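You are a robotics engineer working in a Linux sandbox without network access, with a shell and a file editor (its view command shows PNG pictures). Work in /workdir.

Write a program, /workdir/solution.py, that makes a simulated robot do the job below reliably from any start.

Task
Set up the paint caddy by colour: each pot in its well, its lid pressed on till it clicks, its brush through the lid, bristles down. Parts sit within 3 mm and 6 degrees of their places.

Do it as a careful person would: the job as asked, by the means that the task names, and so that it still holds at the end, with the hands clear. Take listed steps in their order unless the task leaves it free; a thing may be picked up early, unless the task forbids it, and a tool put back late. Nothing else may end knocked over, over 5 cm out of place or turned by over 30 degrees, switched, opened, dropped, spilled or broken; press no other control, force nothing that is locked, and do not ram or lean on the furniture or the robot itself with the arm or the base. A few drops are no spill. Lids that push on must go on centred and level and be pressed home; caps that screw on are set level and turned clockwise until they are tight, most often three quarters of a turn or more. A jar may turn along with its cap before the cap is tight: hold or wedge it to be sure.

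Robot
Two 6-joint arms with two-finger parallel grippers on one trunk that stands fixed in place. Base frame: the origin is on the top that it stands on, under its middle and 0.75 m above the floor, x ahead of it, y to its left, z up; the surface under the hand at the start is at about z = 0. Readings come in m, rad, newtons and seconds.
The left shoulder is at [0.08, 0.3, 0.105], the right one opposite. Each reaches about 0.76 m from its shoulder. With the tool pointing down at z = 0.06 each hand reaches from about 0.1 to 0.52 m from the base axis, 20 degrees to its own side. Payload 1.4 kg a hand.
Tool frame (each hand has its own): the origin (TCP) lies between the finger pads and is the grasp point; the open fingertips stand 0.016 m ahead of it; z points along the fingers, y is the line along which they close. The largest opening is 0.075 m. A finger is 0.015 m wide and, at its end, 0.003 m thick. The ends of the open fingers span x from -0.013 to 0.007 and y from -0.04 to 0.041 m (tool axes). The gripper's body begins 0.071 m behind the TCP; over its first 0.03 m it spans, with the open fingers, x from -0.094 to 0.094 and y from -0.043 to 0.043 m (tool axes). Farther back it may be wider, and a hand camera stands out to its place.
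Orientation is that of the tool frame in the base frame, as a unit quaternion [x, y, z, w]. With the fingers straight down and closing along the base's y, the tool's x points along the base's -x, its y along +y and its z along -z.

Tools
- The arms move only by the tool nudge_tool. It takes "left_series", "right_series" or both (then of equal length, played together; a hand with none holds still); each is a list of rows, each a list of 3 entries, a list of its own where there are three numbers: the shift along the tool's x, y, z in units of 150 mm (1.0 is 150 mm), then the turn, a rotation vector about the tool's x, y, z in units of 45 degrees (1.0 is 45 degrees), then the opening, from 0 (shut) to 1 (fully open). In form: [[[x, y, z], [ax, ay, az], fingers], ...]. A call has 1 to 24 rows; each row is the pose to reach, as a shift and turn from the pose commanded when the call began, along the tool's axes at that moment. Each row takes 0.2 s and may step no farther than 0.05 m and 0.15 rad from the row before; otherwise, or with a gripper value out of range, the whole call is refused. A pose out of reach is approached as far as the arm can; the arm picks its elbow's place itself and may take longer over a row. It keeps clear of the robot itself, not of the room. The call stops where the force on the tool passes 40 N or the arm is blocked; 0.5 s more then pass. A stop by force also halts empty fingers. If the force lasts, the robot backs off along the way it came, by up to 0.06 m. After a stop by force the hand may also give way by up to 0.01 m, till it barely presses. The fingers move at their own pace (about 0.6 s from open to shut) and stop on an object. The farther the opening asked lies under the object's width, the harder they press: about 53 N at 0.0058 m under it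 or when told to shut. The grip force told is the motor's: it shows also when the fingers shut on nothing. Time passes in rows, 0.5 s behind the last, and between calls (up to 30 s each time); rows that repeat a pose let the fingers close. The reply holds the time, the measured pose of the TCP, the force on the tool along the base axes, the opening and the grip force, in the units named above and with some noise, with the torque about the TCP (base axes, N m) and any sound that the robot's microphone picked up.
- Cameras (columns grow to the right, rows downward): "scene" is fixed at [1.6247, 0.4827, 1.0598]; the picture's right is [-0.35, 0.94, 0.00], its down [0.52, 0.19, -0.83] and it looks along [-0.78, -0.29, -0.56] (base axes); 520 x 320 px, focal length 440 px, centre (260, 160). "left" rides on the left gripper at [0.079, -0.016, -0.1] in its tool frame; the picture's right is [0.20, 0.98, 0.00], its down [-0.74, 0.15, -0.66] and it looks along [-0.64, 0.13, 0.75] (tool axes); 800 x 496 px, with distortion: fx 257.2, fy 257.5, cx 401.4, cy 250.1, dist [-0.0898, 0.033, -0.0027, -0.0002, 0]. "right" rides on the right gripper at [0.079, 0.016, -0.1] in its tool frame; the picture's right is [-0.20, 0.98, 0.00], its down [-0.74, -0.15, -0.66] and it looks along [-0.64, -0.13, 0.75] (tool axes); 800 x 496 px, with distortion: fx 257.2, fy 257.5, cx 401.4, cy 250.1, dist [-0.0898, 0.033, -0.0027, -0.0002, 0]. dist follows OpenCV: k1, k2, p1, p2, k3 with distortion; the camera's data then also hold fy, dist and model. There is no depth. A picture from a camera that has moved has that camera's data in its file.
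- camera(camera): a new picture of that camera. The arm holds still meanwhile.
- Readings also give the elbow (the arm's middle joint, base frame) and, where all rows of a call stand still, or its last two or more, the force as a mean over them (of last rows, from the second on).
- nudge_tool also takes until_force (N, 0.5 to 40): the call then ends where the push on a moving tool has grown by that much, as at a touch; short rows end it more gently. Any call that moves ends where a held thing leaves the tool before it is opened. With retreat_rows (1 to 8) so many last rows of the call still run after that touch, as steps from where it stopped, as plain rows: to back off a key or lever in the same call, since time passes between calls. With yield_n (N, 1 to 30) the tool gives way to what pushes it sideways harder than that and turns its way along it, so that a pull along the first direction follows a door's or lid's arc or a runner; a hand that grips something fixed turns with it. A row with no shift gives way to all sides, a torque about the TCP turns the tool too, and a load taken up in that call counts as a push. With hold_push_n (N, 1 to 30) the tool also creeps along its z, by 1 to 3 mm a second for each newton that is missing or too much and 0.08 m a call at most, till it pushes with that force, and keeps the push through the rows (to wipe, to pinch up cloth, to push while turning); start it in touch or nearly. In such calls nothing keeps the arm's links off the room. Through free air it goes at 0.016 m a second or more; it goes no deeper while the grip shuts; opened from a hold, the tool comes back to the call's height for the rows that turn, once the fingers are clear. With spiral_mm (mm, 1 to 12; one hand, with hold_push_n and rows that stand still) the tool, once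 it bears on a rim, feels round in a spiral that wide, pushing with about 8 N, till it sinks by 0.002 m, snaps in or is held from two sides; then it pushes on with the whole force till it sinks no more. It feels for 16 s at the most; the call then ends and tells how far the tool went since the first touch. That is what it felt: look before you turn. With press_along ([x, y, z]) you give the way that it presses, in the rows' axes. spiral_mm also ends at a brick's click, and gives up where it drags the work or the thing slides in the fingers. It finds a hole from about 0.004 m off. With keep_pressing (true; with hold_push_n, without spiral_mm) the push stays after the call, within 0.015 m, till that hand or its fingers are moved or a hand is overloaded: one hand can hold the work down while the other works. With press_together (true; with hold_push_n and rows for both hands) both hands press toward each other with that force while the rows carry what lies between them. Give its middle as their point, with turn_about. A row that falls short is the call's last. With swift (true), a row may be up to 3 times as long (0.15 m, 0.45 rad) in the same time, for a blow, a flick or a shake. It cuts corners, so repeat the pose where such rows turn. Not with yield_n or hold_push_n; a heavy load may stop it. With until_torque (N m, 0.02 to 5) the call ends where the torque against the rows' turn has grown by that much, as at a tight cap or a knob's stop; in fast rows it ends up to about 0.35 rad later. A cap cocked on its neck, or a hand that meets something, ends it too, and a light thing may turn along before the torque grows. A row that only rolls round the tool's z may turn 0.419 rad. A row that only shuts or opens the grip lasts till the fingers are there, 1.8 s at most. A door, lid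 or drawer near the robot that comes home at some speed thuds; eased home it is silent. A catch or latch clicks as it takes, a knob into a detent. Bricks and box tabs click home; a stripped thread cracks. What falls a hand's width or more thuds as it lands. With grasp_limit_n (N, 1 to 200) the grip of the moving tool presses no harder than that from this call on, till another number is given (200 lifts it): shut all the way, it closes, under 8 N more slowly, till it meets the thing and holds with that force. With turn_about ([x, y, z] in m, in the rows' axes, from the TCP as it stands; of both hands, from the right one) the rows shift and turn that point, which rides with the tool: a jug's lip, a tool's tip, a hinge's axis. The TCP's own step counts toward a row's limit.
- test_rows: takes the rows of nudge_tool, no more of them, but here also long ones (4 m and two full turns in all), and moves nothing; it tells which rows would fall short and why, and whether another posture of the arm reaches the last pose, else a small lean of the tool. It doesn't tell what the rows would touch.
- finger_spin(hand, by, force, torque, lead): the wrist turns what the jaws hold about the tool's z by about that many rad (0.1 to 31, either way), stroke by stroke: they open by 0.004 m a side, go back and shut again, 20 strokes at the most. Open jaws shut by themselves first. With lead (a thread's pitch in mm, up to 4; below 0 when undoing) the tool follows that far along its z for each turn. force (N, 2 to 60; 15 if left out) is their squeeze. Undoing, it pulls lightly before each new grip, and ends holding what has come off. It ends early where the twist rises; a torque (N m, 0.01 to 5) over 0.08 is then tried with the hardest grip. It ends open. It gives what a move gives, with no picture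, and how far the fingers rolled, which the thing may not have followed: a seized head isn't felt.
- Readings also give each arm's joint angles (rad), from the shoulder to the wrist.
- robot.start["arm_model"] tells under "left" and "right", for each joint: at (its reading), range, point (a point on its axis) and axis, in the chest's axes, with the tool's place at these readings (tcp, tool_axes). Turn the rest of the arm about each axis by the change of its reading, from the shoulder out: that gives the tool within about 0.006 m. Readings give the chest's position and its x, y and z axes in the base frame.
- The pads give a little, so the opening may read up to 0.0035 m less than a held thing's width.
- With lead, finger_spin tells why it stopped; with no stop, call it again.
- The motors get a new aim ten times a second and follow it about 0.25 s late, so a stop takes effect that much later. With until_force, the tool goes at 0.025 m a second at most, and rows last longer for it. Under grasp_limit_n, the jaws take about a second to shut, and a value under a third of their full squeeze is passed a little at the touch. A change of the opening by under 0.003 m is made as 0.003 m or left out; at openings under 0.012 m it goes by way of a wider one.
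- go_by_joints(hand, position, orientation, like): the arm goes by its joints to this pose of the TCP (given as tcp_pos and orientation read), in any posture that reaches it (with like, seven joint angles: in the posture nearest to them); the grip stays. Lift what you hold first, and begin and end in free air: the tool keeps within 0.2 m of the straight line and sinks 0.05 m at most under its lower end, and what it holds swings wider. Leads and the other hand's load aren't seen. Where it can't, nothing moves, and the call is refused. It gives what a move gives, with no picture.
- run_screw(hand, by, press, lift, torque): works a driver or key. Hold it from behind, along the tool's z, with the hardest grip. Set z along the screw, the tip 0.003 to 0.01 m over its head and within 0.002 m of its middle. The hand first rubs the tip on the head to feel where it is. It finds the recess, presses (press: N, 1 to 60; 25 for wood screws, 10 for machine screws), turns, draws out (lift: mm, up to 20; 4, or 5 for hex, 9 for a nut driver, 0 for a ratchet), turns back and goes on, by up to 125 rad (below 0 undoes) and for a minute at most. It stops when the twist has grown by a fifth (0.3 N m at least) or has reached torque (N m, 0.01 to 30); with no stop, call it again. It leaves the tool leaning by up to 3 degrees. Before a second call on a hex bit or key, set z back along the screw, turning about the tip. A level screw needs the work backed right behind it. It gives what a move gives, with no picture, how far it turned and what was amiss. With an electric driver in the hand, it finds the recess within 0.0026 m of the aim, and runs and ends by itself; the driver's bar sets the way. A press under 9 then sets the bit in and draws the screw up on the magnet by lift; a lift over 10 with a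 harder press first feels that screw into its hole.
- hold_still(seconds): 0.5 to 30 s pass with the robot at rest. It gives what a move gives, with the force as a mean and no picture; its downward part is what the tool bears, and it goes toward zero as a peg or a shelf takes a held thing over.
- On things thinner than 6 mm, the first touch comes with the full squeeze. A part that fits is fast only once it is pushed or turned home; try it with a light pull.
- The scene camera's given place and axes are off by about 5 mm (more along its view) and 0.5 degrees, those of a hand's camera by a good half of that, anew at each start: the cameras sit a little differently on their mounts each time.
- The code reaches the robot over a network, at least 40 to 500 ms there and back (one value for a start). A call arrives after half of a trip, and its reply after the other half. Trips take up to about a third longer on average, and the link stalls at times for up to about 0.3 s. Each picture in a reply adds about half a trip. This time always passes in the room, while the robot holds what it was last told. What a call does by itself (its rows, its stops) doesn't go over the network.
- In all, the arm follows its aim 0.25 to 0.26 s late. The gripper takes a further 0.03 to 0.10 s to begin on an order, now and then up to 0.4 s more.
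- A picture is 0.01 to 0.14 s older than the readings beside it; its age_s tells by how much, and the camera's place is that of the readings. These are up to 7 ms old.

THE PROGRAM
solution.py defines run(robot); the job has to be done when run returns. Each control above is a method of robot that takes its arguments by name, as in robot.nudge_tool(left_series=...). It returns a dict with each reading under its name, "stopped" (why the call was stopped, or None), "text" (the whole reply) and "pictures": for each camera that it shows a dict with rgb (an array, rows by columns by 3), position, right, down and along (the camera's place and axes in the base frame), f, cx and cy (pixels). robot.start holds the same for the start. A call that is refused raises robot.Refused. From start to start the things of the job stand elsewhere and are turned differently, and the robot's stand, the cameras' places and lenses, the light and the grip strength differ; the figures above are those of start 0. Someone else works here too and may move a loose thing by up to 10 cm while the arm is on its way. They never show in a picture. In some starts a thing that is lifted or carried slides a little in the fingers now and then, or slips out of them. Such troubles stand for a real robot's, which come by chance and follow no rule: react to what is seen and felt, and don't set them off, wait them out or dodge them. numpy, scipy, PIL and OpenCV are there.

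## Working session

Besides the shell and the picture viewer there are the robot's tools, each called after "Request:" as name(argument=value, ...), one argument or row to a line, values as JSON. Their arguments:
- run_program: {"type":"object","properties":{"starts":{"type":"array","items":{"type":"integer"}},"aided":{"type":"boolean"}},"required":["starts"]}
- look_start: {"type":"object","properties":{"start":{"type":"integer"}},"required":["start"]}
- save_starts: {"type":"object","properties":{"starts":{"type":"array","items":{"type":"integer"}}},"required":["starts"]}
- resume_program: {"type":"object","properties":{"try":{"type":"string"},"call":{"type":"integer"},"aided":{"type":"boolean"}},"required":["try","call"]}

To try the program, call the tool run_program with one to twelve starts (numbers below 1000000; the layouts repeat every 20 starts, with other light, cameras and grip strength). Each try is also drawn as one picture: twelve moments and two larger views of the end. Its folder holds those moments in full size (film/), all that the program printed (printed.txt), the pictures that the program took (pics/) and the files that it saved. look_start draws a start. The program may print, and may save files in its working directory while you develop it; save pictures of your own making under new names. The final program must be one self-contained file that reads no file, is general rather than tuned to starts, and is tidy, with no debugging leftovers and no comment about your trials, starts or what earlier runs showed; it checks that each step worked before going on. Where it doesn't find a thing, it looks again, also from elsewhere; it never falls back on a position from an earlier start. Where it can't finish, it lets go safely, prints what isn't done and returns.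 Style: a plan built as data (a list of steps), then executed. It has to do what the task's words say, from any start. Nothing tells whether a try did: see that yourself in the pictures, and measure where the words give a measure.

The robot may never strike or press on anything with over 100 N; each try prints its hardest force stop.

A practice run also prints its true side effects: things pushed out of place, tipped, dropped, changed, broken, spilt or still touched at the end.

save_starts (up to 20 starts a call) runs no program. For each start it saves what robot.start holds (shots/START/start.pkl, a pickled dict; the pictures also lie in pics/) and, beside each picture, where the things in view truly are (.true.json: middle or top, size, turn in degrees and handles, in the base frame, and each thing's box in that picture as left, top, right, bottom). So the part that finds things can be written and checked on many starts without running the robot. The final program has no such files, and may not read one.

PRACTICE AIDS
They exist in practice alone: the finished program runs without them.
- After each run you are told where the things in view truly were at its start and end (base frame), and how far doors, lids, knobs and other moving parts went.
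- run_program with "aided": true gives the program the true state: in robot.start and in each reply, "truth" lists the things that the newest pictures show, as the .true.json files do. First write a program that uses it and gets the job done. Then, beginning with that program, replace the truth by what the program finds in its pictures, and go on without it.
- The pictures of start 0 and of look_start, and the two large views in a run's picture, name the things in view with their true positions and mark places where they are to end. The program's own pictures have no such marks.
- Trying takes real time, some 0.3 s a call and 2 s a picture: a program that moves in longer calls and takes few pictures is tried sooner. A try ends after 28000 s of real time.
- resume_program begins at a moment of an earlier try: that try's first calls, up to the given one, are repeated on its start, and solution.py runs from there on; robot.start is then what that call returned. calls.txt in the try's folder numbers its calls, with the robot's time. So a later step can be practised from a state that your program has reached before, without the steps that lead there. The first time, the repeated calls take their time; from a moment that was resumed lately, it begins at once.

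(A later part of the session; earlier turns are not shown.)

Request:
run_program(
  starts=[438,2718,423,500,502,503,505,507,510,513,518,538],
  aided=true,
)

```text
start 438: the program ran to its end; ended at 959 s after 651 calls; force stops 0; side effects: none; picture: runs/024_start438/film.png
truly, at the start (base frame, m): non-spill pot middle [0.242, -0.188, 0.037], turned -62.0 degrees; stubby brush middle [0.4, 0.2, 0.084], turned -180.0 degrees; non-spill pot middle [0.371, -0.06, 0.037], turned 30.0 degrees; stubby brush middle [0.4, 0.05, 0.084], turned 180.0 degrees; non-spill pot middle [0.125, -0.157, 0.033], turned -134.0 degrees; stubby brush middle [0.4, 0.15, 0.084], turned 180.0 degrees; non-spill pot middle [0.277, -0.08, 0.037], turned -180.0 degrees; stubby brush middle [0.4, 0.25, 0.084], turned 180.0 degrees; non-spill pot middle [0.189, -0.08, 0.037], turned -180.0 degrees; stubby brush middle [0.4, 0.0, 0.084], turned -180.0 degrees; non-spill pot middle [0.316, -0.174, 0.037], turned 179.0 degrees; stubby brush middle [0.4, 0.1, 0.084], turned -180.0 degrees; funnel lid middle [0.277, 0.33, 0.017], turned -180.0 degrees; funnel lid middle [0.189, 0.415, 0.017], turned -180.0 degrees; funnel lid middle [0.347, 0.353, 0.017], turned 89.0 degrees; funnel lid middle [0.189, 0.33, 0.017], turned -180.0 degrees
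truly, at the end (base frame, m): non-spill pot middle [0.216, 0.036, 0.045], turned -25.0 degrees; stubby brush middle [0.217, 0.036, 0.096], turned 150.0 degrees; non-spill pot middle [0.216, 0.125, 0.045], turned 52.0 degrees; stubby brush middle [0.217, 0.124, 0.096], turned 157.0 degrees; non-spill pot middle [0.216, 0.212, 0.045], turned 150.0 degrees; stubby brush middle [0.216, 0.213, 0.096], turned 172.0 degrees; non-spill pot middle [0.305, 0.036, 0.045], turned -173.0 degrees; stubby brush middle [0.305, 0.037, 0.096], turned 173.0 degrees; non-spill pot middle [0.303, 0.125, 0.045], turned -153.0 degrees; stubby brush middle [0.302, 0.125, 0.096], turned -143.0 degrees; non-spill pot middle [0.304, 0.213, 0.045], turned -174.0 degrees; stubby brush middle [0.303, 0.214, 0.096], turned 173.0 degrees; funnel lid middle [0.216, 0.036, 0.069], turned 103.0 degrees; funnel lid middle [0.216, 0.125, 0.069], turned 74.0 degrees; funnel lid middle [0.216, 0.212, 0.069], turned 59.0 degrees; funnel lid middle [0.305, 0.036, 0.069], turned 82.0 degrees
yellow pot: things have moved
The caddy is set up.
real 2035 cpu 96 sim 958

start 2718: the program ran to its end; ended at 1660 s after 914 calls; force stops 0; side effects: none; picture: runs/024_start2718/film.png
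truly, at the start (base frame, m): non-spill pot middle [0.242, -0.188, 0.037], turned -62.0 degrees; stubby brush middle [0.4, 0.2, 0.084], turned -180.0 degrees; non-spill pot middle [0.371, -0.06, 0.037], turned 30.0 degrees; stubby brush middle [0.4, 0.05, 0.084], turned 180.0 degrees; non-spill pot middle [0.125, -0.157, 0.033], turned -134.0 degrees; stubby brush middle [0.4, 0.15, 0.084], turned 180.0 degrees; non-spill pot middle [0.277, -0.08, 0.037], turned -180.0 degrees; stubby brush middle [0.4, 0.25, 0.084], turned 180.0 degrees; non-spill pot middle [0.189, -0.08, 0.037], turned -180.0 degrees; stubby brush middle [0.4, 0.0, 0.084], turned -180.0 degrees; non-spill pot middle [0.316, -0.174, 0.037], turned 179.0 degrees; stubby brush middle [0.4, 0.1, 0.084], turned -180.0 degrees; funnel lid middle [0.277, 0.33, 0.017], turned -180.0 degrees; funnel lid middle [0.189, 0.415, 0.017], turned -180.0 degrees; funnel lid middle [0.347, 0.353, 0.017], turned 89.0 degrees; funnel lid middle [0.189, 0.33, 0.017], turned -180.0 degrees
truly, at the end (base frame, m): non-spill pot middle [0.215, 0.036, 0.045], turned -32.0 degrees; stubby brush middle [0.215, 0.035, 0.096], turned 159.0 degrees; non-spill pot middle [0.216, 0.124, 0.045], turned 59.0 degrees; stubby brush middle [0.217, 0.123, 0.096], turned 156.0 degrees; non-spill pot middle [0.217, 0.212, 0.045], turned 5.0 degrees; stubby brush middle [0.217, 0.21, 0.096], turned 165.0 degrees; non-spill pot middle [0.304, 0.036, 0.045], turned -166.0 degrees; stubby brush middle [0.304, 0.037, 0.096], turned 157.0 degrees; non-spill pot middle [0.305, 0.124, 0.045], turned -179.0 degrees; stubby brush middle [0.305, 0.124, 0.096], turned -142.0 degrees; non-spill pot middle [0.305, 0.212, 0.045], turned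 -143.0 degrees; stubby brush middle [0.304, 0.213, 0.096], turned -124.0 degrees; funnel lid middle [0.215, 0.036, 0.069], turned 105.0 degrees; funnel lid middle [0.216, 0.124, 0.069], turned 52.0 degrees; funnel lid middle [0.217, 0.212, 0.069], turned 67.0 degrees; funnel lid middle [0.304, 0.036, 0.069], turned 74.0 degrees
blue lid: the left arm was stopped: stopped in row 11 (left hand): the held thing left the tool; the commanded pose is now the measured one
Not done: yellow brush.
real 3108 cpu 144 sim 1659

start 423: the program ran to its end; ended at 1032 s after 729 calls; force stops 0; side effects: none; picture: runs/024_start423/film.png
truly, at the start (base frame, m): non-spill pot middle [0.383, 0.148, 0.037], turned 85.0 degrees; stubby brush middle [0.247, -0.201, 0.084], turned 3.0 degrees; non-spill pot middle [0.284, 0.08, 0.037], turned 0.0 degrees; stubby brush middle [0.248, -0.051, 0.084], turned 5.0 degrees; non-spill pot middle [0.501, 0.153, 0.037], turned 119.0 degrees; stubby brush middle [0.248, -0.151, 0.084], turned 3.0 degrees; non-spill pot middle [0.361, 0.065, 0.037], turned 106.0 degrees; stubby brush middle [0.247, -0.251, 0.084], turned -13.0 degrees; non-spill pot middle [0.459, 0.079, 0.037], turned 0.0 degrees; stubby brush middle [0.249, -0.001, 0.084], turned 3.0 degrees; non-spill pot middle [0.236, 0.162, 0.037], turned 153.0 degrees; stubby brush middle [0.248, -0.101, 0.084], turned 2.0 degrees; funnel lid middle [0.372, -0.33, 0.017], turned 0.0 degrees; funnel lid middle [0.499, -0.419, 0.017], turned 160.0 degrees; funnel lid middle [0.258, -0.451, 0.017], turned 73.0 degrees; funnel lid middle [0.46, -0.33, 0.017], turned 0.0 degrees
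truly, at the end (base frame, m): non-spill pot middle [0.433, -0.038, 0.045], turned 92.0 degrees; stubby brush middle [0.433, -0.038, 0.096], turned 33.0 degrees; non-spill pot middle [0.433, -0.126, 0.045], turned -13.0 degrees; stubby brush middle [0.432, -0.126, 0.096], turned -49.0 degrees; non-spill pot middle [0.433, -0.214, 0.045], turned 15.0 degrees; stubby brush middle [0.434, -0.215, 0.096], turned -58.0 degrees; non-spill pot middle [0.346, -0.036, 0.045], turned 109.0 degrees; stubby brush middle [0.346, -0.037, 0.096], turned 17.0 degrees; non-spill pot middle [0.345, -0.124, 0.045], turned -39.0 degrees; stubby brush middle [0.345, -0.123, 0.096], turned -27.0 degrees; non-spill pot middle [0.346, -0.213, 0.045], turned 101.0 degrees; stubby brush middle [0.347, -0.213, 0.096], turned -28.0 degrees; funnel lid middle [0.433, -0.038, 0.069], turned 45.0 degrees; funnel lid middle [0.433, -0.126, 0.069], turned -155.0 degrees; funnel lid middle [0.433, -0.214, 0.069], turned 126.0 degrees; funnel lid middle [0.346, -0.036, 0.069], turned 64.0 degrees
yellow pot: things have moved
The caddy is set up.
real 2214 cpu 113 sim 1032

start 500: the program ran to its end; ended at 845 s after 648 calls; force stops 0; side effects: none; picture: runs/024_start500/film.png
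truly, at the start (base frame, m): non-spill pot middle [0.386, 0.325, 0.037], turned -76.0 degrees; stubby brush middle [0.25, -0.1, 0.084], turned 0.0 degrees; non-spill pot middle [0.199, 0.204, 0.037], turned -172.0 degrees; stubby brush middle [0.25, 0.05, 0.084], turned 0.0 degrees; non-spill pot middle [0.483, 0.292, 0.037], turned -147.0 degrees; stubby brush middle [0.25, -0.05, 0.084], turned 0.0 degrees; non-spill pot middle [0.357, 0.168, 0.037], turned 119.0 degrees; stubby brush middle [0.25, -0.15, 0.084], turned 0.0 degrees; non-spill pot middle [0.481, 0.172, 0.037], turned 15.0 degrees; stubby brush middle [0.25, 0.1, 0.084], turned 0.0 degrees; non-spill pot middle [0.309, 0.364, 0.037], turned 2.0 degrees; stubby brush middle [0.25, 0.0, 0.084], turned 0.0 degrees; funnel lid middle [0.373, -0.23, 0.017], turned 0.0 degrees; funnel lid middle [0.466, -0.361, 0.017], turned 45.0 degrees; funnel lid middle [0.208, -0.299, 0.017], turned 116.0 degrees; funnel lid middle [0.461, -0.23, 0.017], turned 0.0 degrees
truly, at the end (base frame, m): non-spill pot middle [0.434, 0.064, 0.045], turned -106.0 degrees; stubby brush middle [0.434, 0.064, 0.096], turned 39.0 degrees; non-spill pot middle [0.433, -0.025, 0.045], turned 152.0 degrees; stubby brush middle [0.433, -0.025, 0.096], turned -41.0 degrees; non-spill pot middle [0.434, -0.113, 0.045], turned 167.0 degrees; stubby brush middle [0.436, -0.113, 0.096], turned -58.0 degrees; non-spill pot middle [0.347, 0.064, 0.045], turned 97.0 degrees; stubby brush middle [0.346, 0.063, 0.096], turned 13.0 degrees; non-spill pot middle [0.346, -0.025, 0.045], turned -32.0 degrees; stubby brush middle [0.347, -0.025, 0.096], turned -25.0 degrees; non-spill pot middle [0.347, -0.113, 0.045], turned -81.0 degrees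; stubby brush middle [0.347, -0.113, 0.096], turned -30.0 degrees; funnel lid middle [0.434, 0.064, 0.069], turned 14.0 degrees; funnel lid middle [0.433, -0.025, 0.069], turned 90.0 degrees; funnel lid middle [0.434, -0.113, 0.069], turned 161.0 degrees; funnel lid middle [0.347, 0.064, 0.069], turned 62.0 degrees
yellow brush: it isn't seen where it was
The caddy is set up.
real 1969 cpu 120 sim 845

start 502: the program ran to its end; ended at 956 s after 652 calls; force stops 0; side effects: none; picture: runs/024_start502/film.png
truly, at the start (base frame, m): non-spill pot middle [0.396, 0.298, 0.037], turned 78.0 degrees; stubby brush middle [0.25, -0.05, 0.084], turned 0.0 degrees; non-spill pot middle [0.285, 0.23, 0.037], turned 0.0 degrees; stubby brush middle [0.25, 0.1, 0.084], turned 0.0 degrees; non-spill pot middle [0.436, 0.389, 0.037], turned -116.0 degrees; stubby brush middle [0.25, 0.0, 0.084], turned 0.0 degrees; non-spill pot middle [0.373, 0.23, 0.037], turned 0.0 degrees; stubby brush middle [0.25, -0.1, 0.084], turned 0.0 degrees; non-spill pot middle [0.469, 0.205, 0.037], turned -115.0 degrees; stubby brush middle [0.25, 0.15, 0.084], turned 0.0 degrees; non-spill pot middle [0.208, 0.312, 0.037], turned 63.0 degrees; stubby brush middle [0.25, 0.05, 0.084], turned 0.0 degrees; funnel lid middle [0.373, -0.18, 0.017], turned 0.0 degrees; funnel lid middle [0.461, -0.265, 0.017], turned 0.0 degrees; funnel lid middle [0.232, -0.274, 0.017], turned -106.0 degrees; funnel lid middle [0.476, -0.173, 0.017], turned -10.0 degrees
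truly, at the end (base frame, m): non-spill pot middle [0.434, 0.114, 0.045], turned 18.0 degrees; stubby brush middle [0.434, 0.113, 0.096], turned 38.0 degrees; non-spill pot middle [0.434, 0.026, 0.045], turned -23.0 degrees; stubby brush middle [0.435, 0.026, 0.096], turned -42.0 degrees; non-spill pot middle [0.434, -0.062, 0.045], turned -177.0 degrees; stubby brush middle [0.435, -0.063, 0.096], turned -52.0 degrees; non-spill pot middle [0.346, 0.114, 0.045], turned -38.0 degrees; stubby brush middle [0.345, 0.114, 0.096], turned 30.0 degrees; non-spill pot middle [0.346, 0.025, 0.045], turned -132.0 degrees; stubby brush middle [0.346, 0.024, 0.096], turned -7.0 degrees; non-spill pot middle [0.347, -0.063, 0.045], turned -8.0 degrees; stubby brush middle [0.347, -0.063, 0.096], turned -9.0 degrees; funnel lid middle [0.434, 0.114, 0.069], turned 0.0 degrees; funnel lid middle [0.434, 0.026, 0.069], turned 30.0 degrees; funnel lid middle [0.434, -0.062, 0.069], turned -60.0 degrees; funnel lid middle [0.346, 0.114, 0.069], turned 35.0 degrees
purple pot: things have moved
The caddy is set up.
real 2056 cpu 102 sim 956

start 503: the program ran to its end; ended at 934 s after 626 calls; force stops 0; side effects: none; picture: runs/024_start503/film.png
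truly, at the start (base frame, m): non-spill pot middle [0.383, 0.148, 0.037], turned 85.0 degrees; stubby brush middle [0.247, -0.201, 0.084], turned 3.0 degrees; non-spill pot middle [0.284, 0.08, 0.037], turned 0.0 degrees; stubby brush middle [0.248, -0.051, 0.084], turned 5.0 degrees; non-spill pot middle [0.501, 0.153, 0.037], turned 119.0 degrees; stubby brush middle [0.248, -0.151, 0.084], turned 3.0 degrees; non-spill pot middle [0.361, 0.065, 0.037], turned 106.0 degrees; stubby brush middle [0.247, -0.251, 0.084], turned -13.0 degrees; non-spill pot middle [0.459, 0.079, 0.037], turned 0.0 degrees; stubby brush middle [0.249, -0.001, 0.084], turned 3.0 degrees; non-spill pot middle [0.236, 0.162, 0.037], turned 153.0 degrees; stubby brush middle [0.248, -0.101, 0.084], turned 2.0 degrees; funnel lid middle [0.372, -0.33, 0.017], turned 0.0 degrees; funnel lid middle [0.499, -0.419, 0.017], turned 160.0 degrees; funnel lid middle [0.258, -0.451, 0.017], turned 73.0 degrees; funnel lid middle [0.46, -0.33, 0.017], turned 0.0 degrees
truly, at the end (base frame, m): non-spill pot middle [0.435, -0.038, 0.045], turned 92.0 degrees; stubby brush middle [0.436, -0.037, 0.096], turned 33.0 degrees; non-spill pot middle [0.434, -0.126, 0.045], turned -14.0 degrees; stubby brush middle [0.433, -0.126, 0.096], turned -49.0 degrees; non-spill pot middle [0.434, -0.213, 0.045], turned 36.0 degrees; stubby brush middle [0.434, -0.213, 0.096], turned -58.0 degrees; non-spill pot middle [0.346, -0.037, 0.045], turned 103.0 degrees; stubby brush middle [0.346, -0.037, 0.096], turned 17.0 degrees; non-spill pot middle [0.345, -0.125, 0.045], turned -39.0 degrees; stubby brush middle [0.344, -0.125, 0.096], turned -27.0 degrees; non-spill pot middle [0.346, -0.214, 0.045],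 turned 100.0 degrees; stubby brush middle [0.346, -0.214, 0.096], turned -28.0 degrees; funnel lid middle [0.435, -0.038, 0.069], turned 45.0 degrees; funnel lid middle [0.434, -0.126, 0.069], turned -163.0 degrees; funnel lid middle [0.434, -0.213, 0.069], turned 108.0 degrees; funnel lid middle [0.346, -0.037, 0.069], turned 67.0 degrees
The caddy is set up.
real 2029 cpu 105 sim 934

start 505: the program ran to its end; ended at 942 s after 575 calls; force stops 0; side effects: none; picture: runs/024_start505/film.png
truly, at the start (base frame, m): non-spill pot middle [0.301, 0.126, 0.037], turned -22.0 degrees; stubby brush middle [0.249, -0.251, 0.084], turned -14.0 degrees; non-spill pot middle [0.186, -0.021, 0.037], turned 37.0 degrees; stubby brush middle [0.249, -0.101, 0.084], turned 0.0 degrees; non-spill pot middle [0.46, 0.115, 0.037], turned 0.0 degrees; stubby brush middle [0.249, -0.201, 0.084], turned 0.0 degrees; non-spill pot middle [0.343, 0.003, 0.037], turned 80.0 degrees; non-spill pot middle [0.46, 0.03, 0.037], turned 0.0 degrees; stubby brush middle [0.249, -0.051, 0.084], turned 0.0 degrees; non-spill pot middle [0.216, 0.163, 0.037], turned -148.0 degrees; stubby brush middle [0.249, -0.15, 0.084], turned 0.0 degrees; funnel lid middle [0.385, -0.367, 0.017], turned 177.0 degrees; funnel lid middle [0.495, -0.504, 0.017], turned -27.0 degrees; funnel lid middle [0.239, -0.515, 0.017], turned 80.0 degrees; funnel lid middle [0.46, -0.38, 0.017], turned 0.0 degrees; funnel lid middle [0.189, -0.435, 0.017], turned 12.0 degrees
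truly, at the end (base frame, m): non-spill pot middle [0.434, -0.088, 0.045], turned -52.0 degrees; stubby brush middle [0.433, -0.088, 0.096], turned 41.0 degrees; non-spill pot middle [0.433, -0.176, 0.045], turned -53.0 degrees; stubby brush middle [0.434, -0.176, 0.096], turned -53.0 degrees; non-spill pot middle [0.434, -0.263, 0.045], turned -61.0 degrees; stubby brush middle [0.433, -0.264, 0.096], turned 0.0 degrees; non-spill pot middle [0.346, -0.086, 0.045], turned 69.0 degrees; stubby brush middle [0.346, -0.086, 0.096], turned 37.0 degrees; non-spill pot middle [0.344, -0.175, 0.045], turned -31.0 degrees; stubby brush middle [0.344, -0.174, 0.096], turned -28.0 degrees; non-spill pot middle [0.345, -0.263, 0.045], turned -178.0 degrees; stubby brush middle [0.345, -0.264, 0.096], turned -30.0 degrees; funnel lid middle [0.434, -0.088, 0.069], turned -122.0 degrees; funnel lid middle [0.433, -0.176, 0.069], turned 9.0 degrees; funnel lid middle [0.434, -0.263, 0.069], turned 148.0 degrees; funnel lid middle [0.346, -0.086, 0.069], turned 68.0 degrees
green pot: things have moved
The caddy is set up.
real 1903 cpu 77 sim 941

start 507: the program ran to its end; ended at 931 s after 780 calls; force stops 0; side effects: none; picture: runs/024_start507/film.png
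truly, at the start (base frame, m): non-spill pot middle [0.424, 0.314, 0.037], turned -75.0 degrees; stubby brush middle [0.25, -0.15, 0.084], turned 0.0 degrees; non-spill pot middle [0.267, 0.183, 0.037], turned 23.0 degrees; stubby brush middle [0.25, 0.0, 0.084], turned 0.0 degrees; non-spill pot middle [0.441, 0.203, 0.037], turned 14.0 degrees; stubby brush middle [0.25, -0.1, 0.084], turned 0.0 degrees; non-spill pot middle [0.373, 0.13, 0.037], turned 0.0 degrees; stubby brush middle [0.25, -0.2, 0.084], turned 0.0 degrees; non-spill pot middle [0.461, 0.13, 0.037], turned 0.0 degrees; stubby brush middle [0.25, 0.05, 0.084], turned 0.0 degrees; non-spill pot middle [0.301, 0.289, 0.037], turned -70.0 degrees; stubby brush middle [0.25, -0.05, 0.084], turned 0.0 degrees; funnel lid middle [0.373, -0.28, 0.017], turned 0.0 degrees; funnel lid middle [0.461, -0.365, 0.017], turned 0.0 degrees; funnel lid middle [0.183, -0.32, 0.017], turned -161.0 degrees; funnel lid middle [0.461, -0.28, 0.017], turned 0.0 degrees
truly, at the end (base frame, m): non-spill pot middle [0.433, 0.014, 0.045], turned -109.0 degrees; stubby brush middle [0.433, 0.015, 0.096], turned 31.0 degrees; non-spill pot middle [0.434, -0.075, 0.045], turned 7.0 degrees; stubby brush middle [0.434, -0.076, 0.096], turned -51.0 degrees; non-spill pot middle [0.434, -0.163, 0.045], turned -23.0 degrees; stubby brush middle [0.435, -0.164, 0.096], turned -53.0 degrees; non-spill pot middle [0.347, 0.014, 0.045], turned -23.0 degrees; stubby brush middle [0.347, 0.013, 0.096], turned 15.0 degrees; non-spill pot middle [0.346, -0.075, 0.045], turned -46.0 degrees; stubby brush middle [0.345, -0.075, 0.096], turned -23.0 degrees; non-spill pot middle [0.346, -0.162, 0.045], turned -146.0 degrees; stubby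 brush middle [0.346, -0.162, 0.096], turned -21.0 degrees; funnel lid middle [0.433, 0.014, 0.069], turned 36.0 degrees; funnel lid middle [0.434, -0.075, 0.069], turned 60.0 degrees; funnel lid middle [0.434, -0.163, 0.069], turned -108.0 degrees; funnel lid middle [0.347, 0.014, 0.069], turned 68.0 degrees
red pot: things have moved
The caddy is set up.
real 2110 cpu 117 sim 931

start 510: the program ran to its end; ended at 921 s after 663 calls; force stops 0; side effects: none; picture: runs/024_start510/film.png
truly, at the start (base frame, m): non-spill pot middle [0.373, 0.315, 0.037], turned 0.0 degrees; stubby brush middle [0.25, -0.05, 0.084], turned 0.0 degrees; non-spill pot middle [0.209, 0.287, 0.037], turned -4.0 degrees; stubby brush middle [0.25, 0.1, 0.084], turned 0.0 degrees; non-spill pot middle [0.446, 0.333, 0.037], turned 147.0 degrees; stubby brush middle [0.25, 0.0, 0.084], turned 0.0 degrees; non-spill pot middle [0.373, 0.23, 0.037], turned 0.0 degrees; stubby brush middle [0.25, -0.1, 0.084], turned 0.0 degrees; non-spill pot middle [0.461, 0.23, 0.037], turned 0.0 degrees; stubby brush middle [0.25, 0.15, 0.084], turned 0.0 degrees; non-spill pot middle [0.285, 0.315, 0.037], turned 0.0 degrees; stubby brush middle [0.25, 0.05, 0.084], turned 0.0 degrees; funnel lid middle [0.373, -0.18, 0.017], turned 0.0 degrees; funnel lid middle [0.495, -0.29, 0.017], turned -107.0 degrees; funnel lid middle [0.224, -0.325, 0.017], turned 166.0 degrees; funnel lid middle [0.461, -0.18, 0.017], turned 0.0 degrees
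truly, at the end (base frame, m): non-spill pot middle [0.434, 0.113, 0.045], turned -70.0 degrees; stubby brush middle [0.435, 0.112, 0.096], turned 29.0 degrees; non-spill pot middle [0.434, 0.024, 0.045], turned -72.0 degrees; stubby brush middle [0.434, 0.024, 0.096], turned -45.0 degrees; non-spill pot middle [0.435, -0.063, 0.045], turned 103.0 degrees; stubby brush middle [0.436, -0.064, 0.096], turned -52.0 degrees; non-spill pot middle [0.346, 0.113, 0.045], turned -36.0 degrees; stubby brush middle [0.346, 0.113, 0.096], turned 23.0 degrees; non-spill pot middle [0.346, 0.026, 0.045], turned -53.0 degrees; stubby brush middle [0.346, 0.025, 0.096], turned -8.0 degrees; non-spill pot middle [0.347, -0.062, 0.045], turned -60.0 degrees; stubby brush middle [0.347, -0.061, 0.096], turned -1.0 degrees; funnel lid middle [0.434, 0.113, 0.069], turned 6.0 degrees; funnel lid middle [0.434, 0.024, 0.069], turned -77.0 degrees; funnel lid middle [0.435, -0.063, 0.069], turned -125.0 degrees; funnel lid middle [0.346, 0.113, 0.069], turned 67.0 degrees
The caddy is set up.
real 2027 cpu 114 sim 921

start 513: the program ran to its end; ended at 998 s after 697 calls; force stops 0; side effects: none; picture: runs/024_start513/film.png
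truly, at the start (base frame, m): non-spill pot middle [0.32, 0.174, 0.037], turned 31.0 degrees; stubby brush middle [0.247, -0.201, 0.084], turned 3.0 degrees; non-spill pot middle [0.23, 0.057, 0.037], turned 170.0 degrees; stubby brush middle [0.248, -0.051, 0.084], turned 3.0 degrees; non-spill pot middle [0.446, 0.255, 0.037], turned 161.0 degrees; stubby brush middle [0.248, -0.151, 0.084], turned 2.0 degrees; non-spill pot middle [0.372, 0.079, 0.037], turned 0.0 degrees; stubby brush middle [0.247, -0.251, 0.084], turned -10.0 degrees; non-spill pot middle [0.487, 0.098, 0.037], turned -179.0 degrees; stubby brush middle [0.249, -0.001, 0.084], turned 2.0 degrees; non-spill pot middle [0.192, 0.164, 0.037], turned 142.0 degrees; stubby brush middle [0.248, -0.101, 0.084], turned 2.0 degrees; funnel lid middle [0.372, -0.33, 0.017], turned 0.0 degrees; funnel lid middle [0.489, -0.443, 0.017], turned -12.0 degrees; funnel lid middle [0.211, -0.484, 0.017], turned 95.0 degrees; funnel lid middle [0.46, -0.33, 0.017], turned 0.0 degrees
truly, at the end (base frame, m): non-spill pot middle [0.434, -0.036, 0.045], turned 1.0 degrees; stubby brush middle [0.434, -0.036, 0.096], turned 34.0 degrees; non-spill pot middle [0.433, -0.125, 0.045], turned 109.0 degrees; stubby brush middle [0.434, -0.126, 0.096], turned -57.0 degrees; non-spill pot middle [0.432, -0.214, 0.045], turned 132.0 degrees; stubby brush middle [0.432, -0.212, 0.096], turned -58.0 degrees; non-spill pot middle [0.345, -0.037, 0.045], turned -16.0 degrees; stubby brush middle [0.345, -0.037, 0.096], turned 20.0 degrees; non-spill pot middle [0.345, -0.126, 0.045], turned 135.0 degrees; stubby brush middle [0.345, -0.126, 0.096], turned -28.0 degrees; non-spill pot middle [0.344, -0.213, 0.045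], turned 84.0 degrees; stubby brush middle [0.345, -0.212, 0.096], turned -28.0 degrees; funnel lid middle [0.434, -0.036, 0.069], turned 76.0 degrees; funnel lid middle [0.433, -0.125, 0.069], turned 32.0 degrees; funnel lid middle [0.432, -0.214, 0.069], turned 160.0 degrees; funnel lid middle [0.345, -0.037, 0.069], turned 67.0 degrees
yellow lid: things have moved
The caddy is set up.
real 2210 cpu 105 sim 998

start 518: the program ran to its end; ended at 1477 s after 854 calls; force stops 0; side effects: none; picture: runs/024_start518/film.png
truly, at the start (base frame, m): non-spill pot middle [0.242, -0.188, 0.037], turned -62.0 degrees; stubby brush middle [0.4, 0.2, 0.084], turned -180.0 degrees; non-spill pot middle [0.371, -0.06, 0.037], turned 30.0 degrees; stubby brush middle [0.4, 0.05, 0.084], turned 180.0 degrees; non-spill pot middle [0.125, -0.157, 0.033], turned -134.0 degrees; stubby brush middle [0.4, 0.15, 0.084], turned 180.0 degrees; non-spill pot middle [0.277, -0.08, 0.037], turned -180.0 degrees; stubby brush middle [0.4, 0.25, 0.084], turned 180.0 degrees; non-spill pot middle [0.189, -0.08, 0.037], turned -180.0 degrees; stubby brush middle [0.4, 0.0, 0.084], turned -180.0 degrees; non-spill pot middle [0.316, -0.174, 0.037], turned 179.0 degrees; stubby brush middle [0.4, 0.1, 0.084], turned -180.0 degrees; funnel lid middle [0.277, 0.33, 0.017], turned -180.0 degrees; funnel lid middle [0.189, 0.415, 0.017], turned -180.0 degrees; funnel lid middle [0.347, 0.353, 0.017], turned 89.0 degrees; funnel lid middle [0.189, 0.33, 0.017], turned -180.0 degrees
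truly, at the end (base frame, m): non-spill pot middle [0.216, 0.036, 0.045], turned -32.0 degrees; stubby brush middle [0.217, 0.036, 0.096], turned 159.0 degrees; non-spill pot middle [0.217, 0.124, 0.045], turned 53.0 degrees; stubby brush middle [0.218, 0.123, 0.096], turned 156.0 degrees; non-spill pot middle [0.215, 0.213, 0.045], turned 144.0 degrees; stubby brush middle [0.215, 0.213, 0.096], turned 171.0 degrees; non-spill pot middle [0.304, 0.037, 0.045], turned -164.0 degrees; stubby brush middle [0.303, 0.038, 0.096], turned 157.0 degrees; non-spill pot middle [0.305, 0.124, 0.045], turned 179.0 degrees; stubby brush middle [0.306, 0.125, 0.096], turned -142.0 degrees; non-spill pot middle [0.302, 0.222, 0.054], turned -154.0 degrees; stubby brush middle [0.311, 0.168, 0.043], turned 98.0 degrees; funnel lid middle [0.216, 0.036, 0.069], turned 120.0 degrees; funnel lid middle [0.217, 0.124, 0.069], turned 60.0 degrees; funnel lid middle [0.215, 0.213, 0.069], turned 64.0 degrees; funnel lid middle [0.304, 0.037, 0.069], turned 75.0 degrees
purple brush: it can't be put there as it is held
yellow pot: things have moved
Not done: blue brush, purple brush.
real 2918 cpu 142 sim 1477

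start 538: the program ran to its end; ended at 824 s after 623 calls; force stops 0; side effects: none; picture: runs/024_start538/film.png
truly, at the start (base frame, m): non-spill pot middle [0.242, -0.188, 0.037], turned -62.0 degrees; stubby brush middle [0.4, 0.2, 0.084], turned -180.0 degrees; non-spill pot middle [0.371, -0.06, 0.037], turned 30.0 degrees; stubby brush middle [0.4, 0.05, 0.084], turned 180.0 degrees; non-spill pot middle [0.125, -0.157, 0.033], turned -134.0 degrees; stubby brush middle [0.4, 0.15, 0.084], turned 180.0 degrees; non-spill pot middle [0.277, -0.08, 0.037], turned -180.0 degrees; stubby brush middle [0.4, 0.25, 0.084], turned 180.0 degrees; non-spill pot middle [0.189, -0.08, 0.037], turned -180.0 degrees; stubby brush middle [0.4, 0.0, 0.084], turned -180.0 degrees; non-spill pot middle [0.316, -0.174, 0.037], turned 179.0 degrees; stubby brush middle [0.4, 0.1, 0.084], turned -180.0 degrees; funnel lid middle [0.277, 0.33, 0.017], turned -180.0 degrees; funnel lid middle [0.189, 0.415, 0.017], turned -180.0 degrees; funnel lid middle [0.347, 0.353, 0.017], turned 89.0 degrees; funnel lid middle [0.189, 0.33, 0.017], turned -180.0 degrees
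truly, at the end (base frame, m): non-spill pot middle [0.216, 0.036, 0.045], turned -23.0 degrees; stubby brush middle [0.217, 0.035, 0.096], turned 151.0 degrees; non-spill pot middle [0.216, 0.125, 0.045], turned 60.0 degrees; stubby brush middle [0.217, 0.124, 0.096], turned 156.0 degrees; non-spill pot middle [0.216, 0.212, 0.045], turned 143.0 degrees; stubby brush middle [0.216, 0.212, 0.096], turned 165.0 degrees; non-spill pot middle [0.304, 0.036, 0.045], turned -170.0 degrees; stubby brush middle [0.305, 0.036, 0.096], turned 165.0 degrees; non-spill pot middle [0.305, 0.124, 0.045], turned -151.0 degrees; stubby brush middle [0.305, 0.125, 0.096], turned -142.0 degrees; non-spill pot middle [0.305, 0.213, 0.045], turned -179.0 degrees; stubby brush middle [0.305, 0.213, 0.096], turned -120.0 degrees; funnel lid middle [0.216, 0.036, 0.069], turned 105.0 degrees; funnel lid middle [0.216, 0.125, 0.069], turned 68.0 degrees; funnel lid middle [0.216, 0.212, 0.069], turned 66.0 degrees; funnel lid middle [0.304, 0.036, 0.069], turned 75.0 degrees
The caddy is set up.
real 1937 cpu 101 sim 824
```

```bash
cd /workdir; md5sum solution.py /tmp/sol_dev.py; ls runs/024_start518 | head -20; grep -nE 'choose .*brush|placed .*brush|review|across|final|TROUBLE|REPLY|GONE|MOVED' runs/024_start518/dbg.txt | cut -c1-230 | tail -90
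```

```text
690ba814253df9c84a2fa9ec4716ab30  solution.py
690ba814253df9c84a2fa9ec4716ab30  /tmp/sol_dev.py
calls.txt
ck_0081.pkl
ck_0106.pkl
ck_0131.pkl
ck_0158.pkl
ck_0186.pkl
ck_0245.pkl
ck_0274.pkl
ck_0300.pkl
ck_0327.pkl
ck_0357.pkl
ck_0390.pkl
ck_0427.pkl
ck_0471.pkl
ck_0538.pkl
ck_0577.pkl
ck_0662.pkl
ck_0688.pkl
ck_0718.pkl
ck_0775.pkl
58:[35 p13 94s] MOVED yellow pot [323.6 353.5  28.8] -> [291.3 344.3   7.3] ax[-0. -0.]
74:[43 p16 112s] GONE yellow pot <0 s0.00 c0.56>
327:[241 p51 433s] REPLY nudge_tool None ['heard: snap']
365:[270 p55 476s] REPLY nudge_tool None ['heard: snap']
400:[296 p59 512s] REPLY nudge_tool None ['heard: snap']
436:[323 p63 548s] REPLY nudge_tool None ['heard: snap']
473:[353 p67 591s] REPLY nudge_tool None ['heard: snap']
479:[357 p68 596s] choose green brush [382.9 253.8   8.9] ax[-0.1 -0. ] left cost 4.8 tilt 30.0 yaw -22.0  [290.9  38.4  21. ]
524:[390 p73 635s] placed green brush True home True TRUE mid [303.  38.  96.] tilt 0 mine-true [-12.1   1.7  -0.4]
526:[390 p73 635s] choose blue brush [386.5   0.4   8.9] ax[-0. -0.] left cost 5.8 tilt 30.0 yaw -75.0  [290.6 126.4  21. ]
578:[427 p78 677s] placed blue brush True home True TRUE mid [306. 125.  96.] tilt 1 mine-true [-13.9   2.1  -0.4]
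580:[427 p78 677s] choose purple brush [386.8 103.1   8.9] ax[ 0.  -0.1] left cost 5.7 tilt 25.0 yaw -68.0  [290.3 214.4  21. ]
637:[471 p83 727s] TROUBLE None
645:[477 p84 736s] GONE purple brush <0 s0.00 c0.74>
693:[500 p91 805s] choose red brush [387.1 201.    8.9] ax[-0. -0.] left cost 6.5 tilt 30.0 yaw -38.0  [202.9  38.1  21. ]
746:[538 p96 856s] placed red brush True home True TRUE mid [217.  36.  96.] tilt 0 mine-true [-12.3   1.4  -0.4]
748:[538 p96 856s] choose orange brush [386.4  50.1   8.9] ax[-0. -0.] left cost 4.9 tilt 30.0 yaw -22.0  [202.6 126.1  21. ]
799:[577 p101 899s] placed orange brush True home True TRUE mid [218. 123.  96.] tilt 0 mine-true [-14.1   2.7  -0.4]
803:[579 p102 903s] review <146 s0.98 c0.39> [-3.4  0.7 -0.4  0.2 -0.1 -0.4] eye [116.9 261.9 258.6]
805:[579 p102 903s] across red brush <65 s0.97 c0.87> lean 1.6 dir [0.93, 0.36] was [ 1.9 -0.7] seen [ 0.9 -0.6] TRUE mid [217.  36.  96.] tilt 0 mine-true [-12.3   1.4  -0.4]
807:[579 p102 903s] across orange brush <61 s0.97 c0.82> lean 2.0 dir [0.84, 0.54] was [ 1.3 -0.4] seen [ 1.3 -0.5] TRUE mid [218. 123.  96.] tilt 0 mine-true [-14.1   2.7  -0.4]
809:[579 p102 903s] across green brush <68 s1.00 c0.89> lean 0.4 dir [0.79, 0.62] was [-0.   1.4] seen [-0.1  0.2] TRUE mid [303.  38.  96.] tilt 0 mine-true [-12.1   1.7  -0.4]
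811:[579 p102 903s] across blue brush <66 s0.99 c0.87> lean 1.4 dir [0.61, 0.79] was [1.5 0.8] seen [1.1 0.1] TRUE mid [306. 125.  96.] tilt 0 mine-true [-13.9   2.1  -0.4]
815:[583 p103 914s] review <215 s1.00 c0.56> [-1.9  3.3  0.  -0.1 -0.   0.1] eye [ 88.5  11.5 255.5]
817:[583 p103 914s] across red brush <55 s0.93 c0.77> lean 0.8 dir [-0.22, 0.98] was [ 1.1 -1. ] seen [ 0.6 -0.9] TRUE mid [217.  36.  96.] tilt 0 mine-true [-13.1   1.1  -0.4]
819:[583 p103 914s] across orange brush <57 s0.90 c0.82> lean 2.1 dir [-0.7, 0.71] was [ 1.2 -0.4] seen [ 0.5 -2. ] TRUE mid [218. 123.  96.] tilt 0 mine-true [-14.2   2.7  -0.4]
821:[583 p103 914s] across green brush <63 s1.00 c0.83> lean 2.5 dir [-0.14, 0.99] was [-0.6  0.9] seen [-1.5  0.8] TRUE mid [303.  38.  96.] tilt 0 mine-true [-12.7   1.3  -0.4]
823:[583 p103 914s] across blue brush <67 s1.00 c0.87> lean 0.3 dir [-0.49, 0.87] was [1.1 0.2] seen [ 0.8 -1. ] TRUE mid [306. 125.  96.] tilt 0 mine-true [-14.3   1.6  -0.4]
824:[583 p103 914s] final red brush [ 1.  -0.8] True TRUE mid [217.  36.  96.] tilt 0 mine-true [-13.1   1.3  -0.4]
825:[583 p103 914s] final orange brush [ 1.7 -0.9] True TRUE mid [218. 123.  96.] tilt 0 mine-true [-13.7   2.2  -0.4]
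826:[583 p103 914s] final yellow brush [185.2 -61.7] False TRUE mid [400. 150.  84.] tilt 0 mine-true [-12.5   2.4  -0.4]
827:[583 p103 914s] final green brush [-0.6  0.9] True TRUE mid [303.  38.  96.] tilt 0 mine-true [-12.7   1.3  -0.4]
828:[583 p103 914s] final blue brush [ 1.5 -0.6] True TRUE mid [306. 125.  96.] tilt 0 mine-true [-13.9   0.8  -0.4]
917:[634 p120 1062s] review <213 s1.00 c0.56> [-2.4  3.3  0.  -0.1 -0.   0.1] eye [ 88.6  11.7 254.9]
919:[634 p120 1062s] across red brush <57 s0.97 c0.77> lean 0.7 dir [-0.22, 0.98] was [ 1.  -0.8] seen [ 0.7 -1.2] TRUE mid [217.  36.  96.] tilt 0 mine-true [-13.1   1.3  -0.4]
921:[634 p120 1062s] across orange brush <58 s0.91 c0.83> lean 1.9 dir [-0.7, 0.71] was [ 1.7 -0.9] seen [ 0.6 -2. ] TRUE mid [218. 123.  96.] tilt 0 mine-true [-13.7   2.2  -0.4]
923:[634 p120 1062s] across green brush <63 s1.00 c0.83> lean 2.1 dir [-0.14, 0.99] was [-0.6  0.9] seen [-1.3  0.8] TRUE mid [303.  38.  96.] tilt 0 mine-true [-12.7   1.3  -0.4]
925:[634 p120 1062s] across blue brush <67 s1.00 c0.87> lean 0.1 dir [-0.49, 0.87] was [ 1.5 -0.6] seen [ 0.7 -1.1] TRUE mid [306. 125.  96.] tilt 0 mine-true [-13.9   0.8  -0.4]
929:[638 p121 1073s] review <230 s0.97 c0.62> [-1.3  1.9 -0.3  0.2 -0.1 -0.4] eye [ 70.4 280.7 258.2]
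931:[638 p121 1073s] across red brush <69 s1.00 c0.90> lean 1.8 dir [0.88, 0.48] was [ 1.1 -1.1] seen [ 0.7 -0.8] TRUE mid [217.  36.  96.] tilt 0 mine-true [-13.    1.   -0.4]
933:[638 p121 1073s] across orange brush <67 s1.00 c0.87> lean 1.7 dir [0.76, 0.65] was [ 1.7 -0.9] seen [ 0.8 -0.5] TRUE mid [218. 123.  96.] tilt 0 mine-true [-13.7   2.2  -0.4]
935:[638 p121 1073s] across green brush <62 s1.00 c0.82> lean 0.3 dir [0.74, 0.67] was [-0.6  0.9] seen [0.1 0.2] TRUE mid [303.  38.  96.] tilt 0 mine-true [-12.7   1.2  -0.4]
937:[638 p121 1073s] across blue brush <69 s1.00 c0.90> lean 0.4 dir [0.57, 0.82] was [ 1.5 -0.6] seen [0.3 0.8] TRUE mid [306. 125.  96.] tilt 0 mine-true [-13.9   0.8  -0.4]
938:[638 p121 1073s] final red brush [ 0.9 -1.2] True TRUE mid [217.  36.  96.] tilt 0 mine-true [-13.2   0.9  -0.4]
939:[638 p121 1073s] final orange brush [ 1.4 -1.2] True TRUE mid [218. 123.  96.] tilt 0 mine-true [-14.    1.9  -0.4]
940:[638 p121 1073s] final yellow brush [185.2 -61.7] False TRUE mid [400. 150.  84.] tilt 0 mine-true [-12.5   2.4  -0.4]
941:[638 p121 1073s] final green brush [-0.5  0.9] True TRUE mid [303.  38.  96.] tilt 0 mine-true [-12.7   1.3  -0.4]
942:[638 p121 1073s] final blue brush [ 1.8 -0.2] True TRUE mid [306. 125.  96.] tilt 0 mine-true [-13.6   1.1  -0.4]
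985:[660 p128 1136s] MOVED yellow pot [291.  344.2  35.6] -> [ 119.5 -156.2    1.2] ax[-12.1   2.1]
991:[662 p129 1141s] TROUBLE None
1058:[714 p136 1222s] REPLY nudge_tool None ['heard: snap']
1103:[738 p145 1284s] choose yellow brush [387.4 152.2   8.9] ax[0.  0.1] left cost 6.3 tilt 30.0 yaw -22.0  [202.3 214.1  21. ]
1152:[775 p150 1330s] placed yellow brush True home True TRUE mid [217. 211.  96.] tilt 0 mine-true [-13.8   2.2  -0.4]
1156:[777 p151 1332s] review <132 s0.99 c0.35> [-3.5  3.   0.3  0.1  0.2 -0.3] eye [109.7 265.2 257.2]
1158:[777 p151 1332s] across red brush <69 s1.00 c0.90> lean 1.4 dir [0.92, 0.38] was [ 0.9 -1.2] seen [ 0.8 -0.6] TRUE mid [217.  36.  96.] tilt 0 mine-true [-13.2   0.9  -0.4]
1160:[777 p151 1332s] across orange brush <65 s1.00 c0.84> lean 1.6 dir [0.83, 0.56] was [ 1.4 -1.2] seen [ 1.2 -0.3] TRUE mid [218. 123.  96.] tilt 0 mine-true [-14.    1.9  -0.4]
1162:[777 p151 1332s] across yellow brush <56 s0.97 c0.75> lean 1.5 dir [0.49, 0.87] was [ 0.8 -0.9] seen [ 0.2 -1.4] TRUE mid [217. 211.  96.] tilt 0 mine-true [-13.8   2.2  -0.4]
1164:[777 p151 1332s] across green brush <69 s1.00 c0.90> lean 0.4 dir [0.78, 0.62] was [-0.5  0.9] seen [-0.1  0.2] TRUE mid [304.  38.  96.] tilt 0 mine-true [-13.7   1.3  -0.4]
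1166:[777 p151 1332s] across blue brush <66 s1.00 c0.87> lean 1.1 dir [0.61, 0.8] was [ 1.8 -0.2] seen [1.1 0.4] TRUE mid [306. 125.  96.] tilt 0 mine-true [-13.6   1.1  -0.4]
1170:[781 p152 1344s] review <191 s0.99 c0.50> [-1.1  2.9  0.5 -0.2 -0.   0.2] eye [ 89.1  12.5 256.1]
1172:[781 p152 1344s] across red brush <54 s0.92 c0.77> lean 0.8 dir [-0.21, 0.98] was [ 1.  -1.2] seen [ 0.7 -1.1] TRUE mid [217.  36.  96.] tilt 0 mine-true [-13.1   0.9  -0.4]
1174:[781 p152 1344s] across orange brush <53 s0.82 c0.80> lean 1.4 dir [-0.7, 0.72] was [ 1.7 -1. ] seen [ 1.4 -0.6] TRUE mid [218. 123.  96.] tilt 0 mine-true [-13.7   2.1  -0.4]
1176:[781 p152 1344s] across yellow brush <68 s1.00 c0.88> lean 1.9 dir [-0.87, 0.49] was [ 0.4 -1.6] seen [ 0.9 -1.7] TRUE mid [217. 211.  96.] tilt 0 mine-true [-14.2   1.5  -0.4]
1178:[781 p152 1344s] across green brush <63 s1.00 c0.83> lean 2.5 dir [-0.13, 0.99] was [-0.7  0.8] seen [-1.5  0.8] TRUE mid [304.  38.  96.] tilt 0 mine-true [-13.8   1.2  -0.4]
1180:[781 p152 1344s] across blue brush <67 s1.00 c0.87> lean 0.7 dir [-0.49, 0.87] was [ 1.8 -0.2] seen [ 1.  -0.9] TRUE mid [306. 125.  96.] tilt 0 mine-true [-13.6   1.2  -0.4]
1181:[781 p152 1344s] final red brush [ 1. -1.] True TRUE mid [217.  36.  96.] tilt 0 mine-true [-13.1   1.1  -0.4]
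1182:[781 p152 1344s] final orange brush [ 1.7 -1. ] True TRUE mid [218. 123.  96.] tilt 0 mine-true [-13.7   2.1  -0.4]
1183:[781 p152 1344s] final yellow brush [ 0.9 -1.8] False TRUE mid [217. 211.  96.] tilt 0 mine-true [-13.8   1.3  -0.4]
1184:[781 p152 1344s] final green brush [-0.7  0.9] True TRUE mid [304.  38.  96.] tilt 0 mine-true [-13.8   1.3  -0.4]
1185:[781 p152 1344s] final blue brush [ 1.9 -0.4] True TRUE mid [306. 125.  96.] tilt 0 mine-true [-13.5   1.   -0.4]
1226:[805 p160 1411s] choose yellow brush [203.2 212.3  21. ] ax[0. 0.] left cost 4.9 tilt 30.0 yaw -30.0  [202.3 214.1  21. ]
1286:[846 p165 1455s] placed yellow brush True home True TRUE mid [215. 213.  96.] tilt 0 mine-true [-13.6   1.5  -0.4]
1290:[848 p166 1457s] review <128 s0.98 c0.34> [-2.9  2.5 -0.1  0.2  0.  -0.3] eye [110.1 264.8 256.7]
1292:[848 p166 1457s] across red brush <69 s1.00 c0.90> lean 1.5 dir [0.92, 0.38] was [ 1. -1.] seen [ 0.7 -0.6] TRUE mid [217.  36.  96.] tilt 0 mine-true [-13.1   1.1  -0.4]
1294:[848 p166 1457s] across orange brush <65 s1.00 c0.84> lean 1.9 dir [0.83, 0.56] was [ 1.7 -1. ] seen [ 1.1 -0.6] TRUE mid [218. 123.  96.] tilt 0 mine-true [-13.7   2.1  -0.4]
1296:[848 p166 1457s] across yellow brush <57 s0.97 c0.77> lean 0.2 dir [0.48, 0.88] was [-1.   0.4] seen [-0.4 -0.6] TRUE mid [215. 213.  96.] tilt 0 mine-true [-13.6   1.5  -0.4]
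1298:[848 p166 1457s] across green brush <69 s1.00 c0.90> lean 0.3 dir [0.78, 0.62] was [-0.7  0.9] seen [-0.1  0.1] TRUE mid [303.  38.  96.] tilt 0 mine-true [-12.8   1.3  -0.4]
1300:[848 p166 1457s] across blue brush <66 s1.00 c0.87> lean 1.2 dir [0.61, 0.8] was [ 1.9 -0.4] seen [1.1 0.3] TRUE mid [306. 125.  96.] tilt 0 mine-true [-13.5   1.   -0.4]
1304:[852 p167 1469s] review <191 s1.00 c0.50> [-2.2  3.5  0.3 -0.1 -0.   0.1] eye [ 88.3  11.3 254.9]
1306:[852 p167 1469s] across red brush <53 s0.90 c0.77> lean 0.8 dir [-0.22, 0.98] was [ 0.9 -1. ] seen [ 0.7 -1. ] TRUE mid [217.  36.  96.] tilt 0 mine-true [-13.2   1.1  -0.4]
1308:[852 p167 1469s] across orange brush <55 s0.81 c0.84> lean 1.2 dir [-0.7, 0.71] was [ 1.5 -1.1] seen [ 1.5 -0.7] TRUE mid [218. 123.  96.] tilt 0 mine-true [-13.9   1.9  -0.4]
1310:[852 p167 1469s] across yellow brush <69 s1.00 c0.90> lean 1.4 dir [-0.87, 0.49] was [-1.3 -0.1] seen [-1.3 -0.1] TRUE mid [215. 213.  96.] tilt 0 mine-true [-13.9   1.   -0.4]
1312:[852 p167 1469s] across green brush <63 s1.00 c0.83> lean 2.4 dir [-0.14, 0.99] was [-0.8  0.8] seen [-1.4  0.8] TRUE mid [303.  38.  96.] tilt 0 mine-true [-12.9   1.2  -0.4]
1314:[852 p167 1469s] across blue brush <63 s0.94 c0.87> lean 0.2 dir [-0.49, 0.87] was [ 1.9 -0.3] seen [ 0.7 -1.1] TRUE mid [306. 125.  96.] tilt 0 mine-true [-13.5   1.   -0.4]
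1315:[852 p167 1469s] final red brush [ 0.9 -0.9] True TRUE mid [217.  36.  96.] tilt 0 mine-true [-13.2   1.2  -0.4]
1316:[852 p167 1469s] final orange brush [ 1.5 -1.1] True TRUE mid [218. 123.  96.] tilt 0 mine-true [-13.9   1.9  -0.4]
1317:[852 p167 1469s] final yellow brush [-1.3 -0.1] True TRUE mid [215. 213.  96.] tilt 0 mine-true [-14.    1.   -0.4]
1318:[852 p167 1469s] final green brush [-0.8  0.9] True TRUE mid [303.  38.  96.] tilt 0 mine-true [-12.9   1.3  -0.4]
1319:[852 p167 1469s] final blue brush [ 2.  -0.4] False TRUE mid [306. 125.  96.] tilt 0 mine-true [-13.4   1.   -0.4]
```

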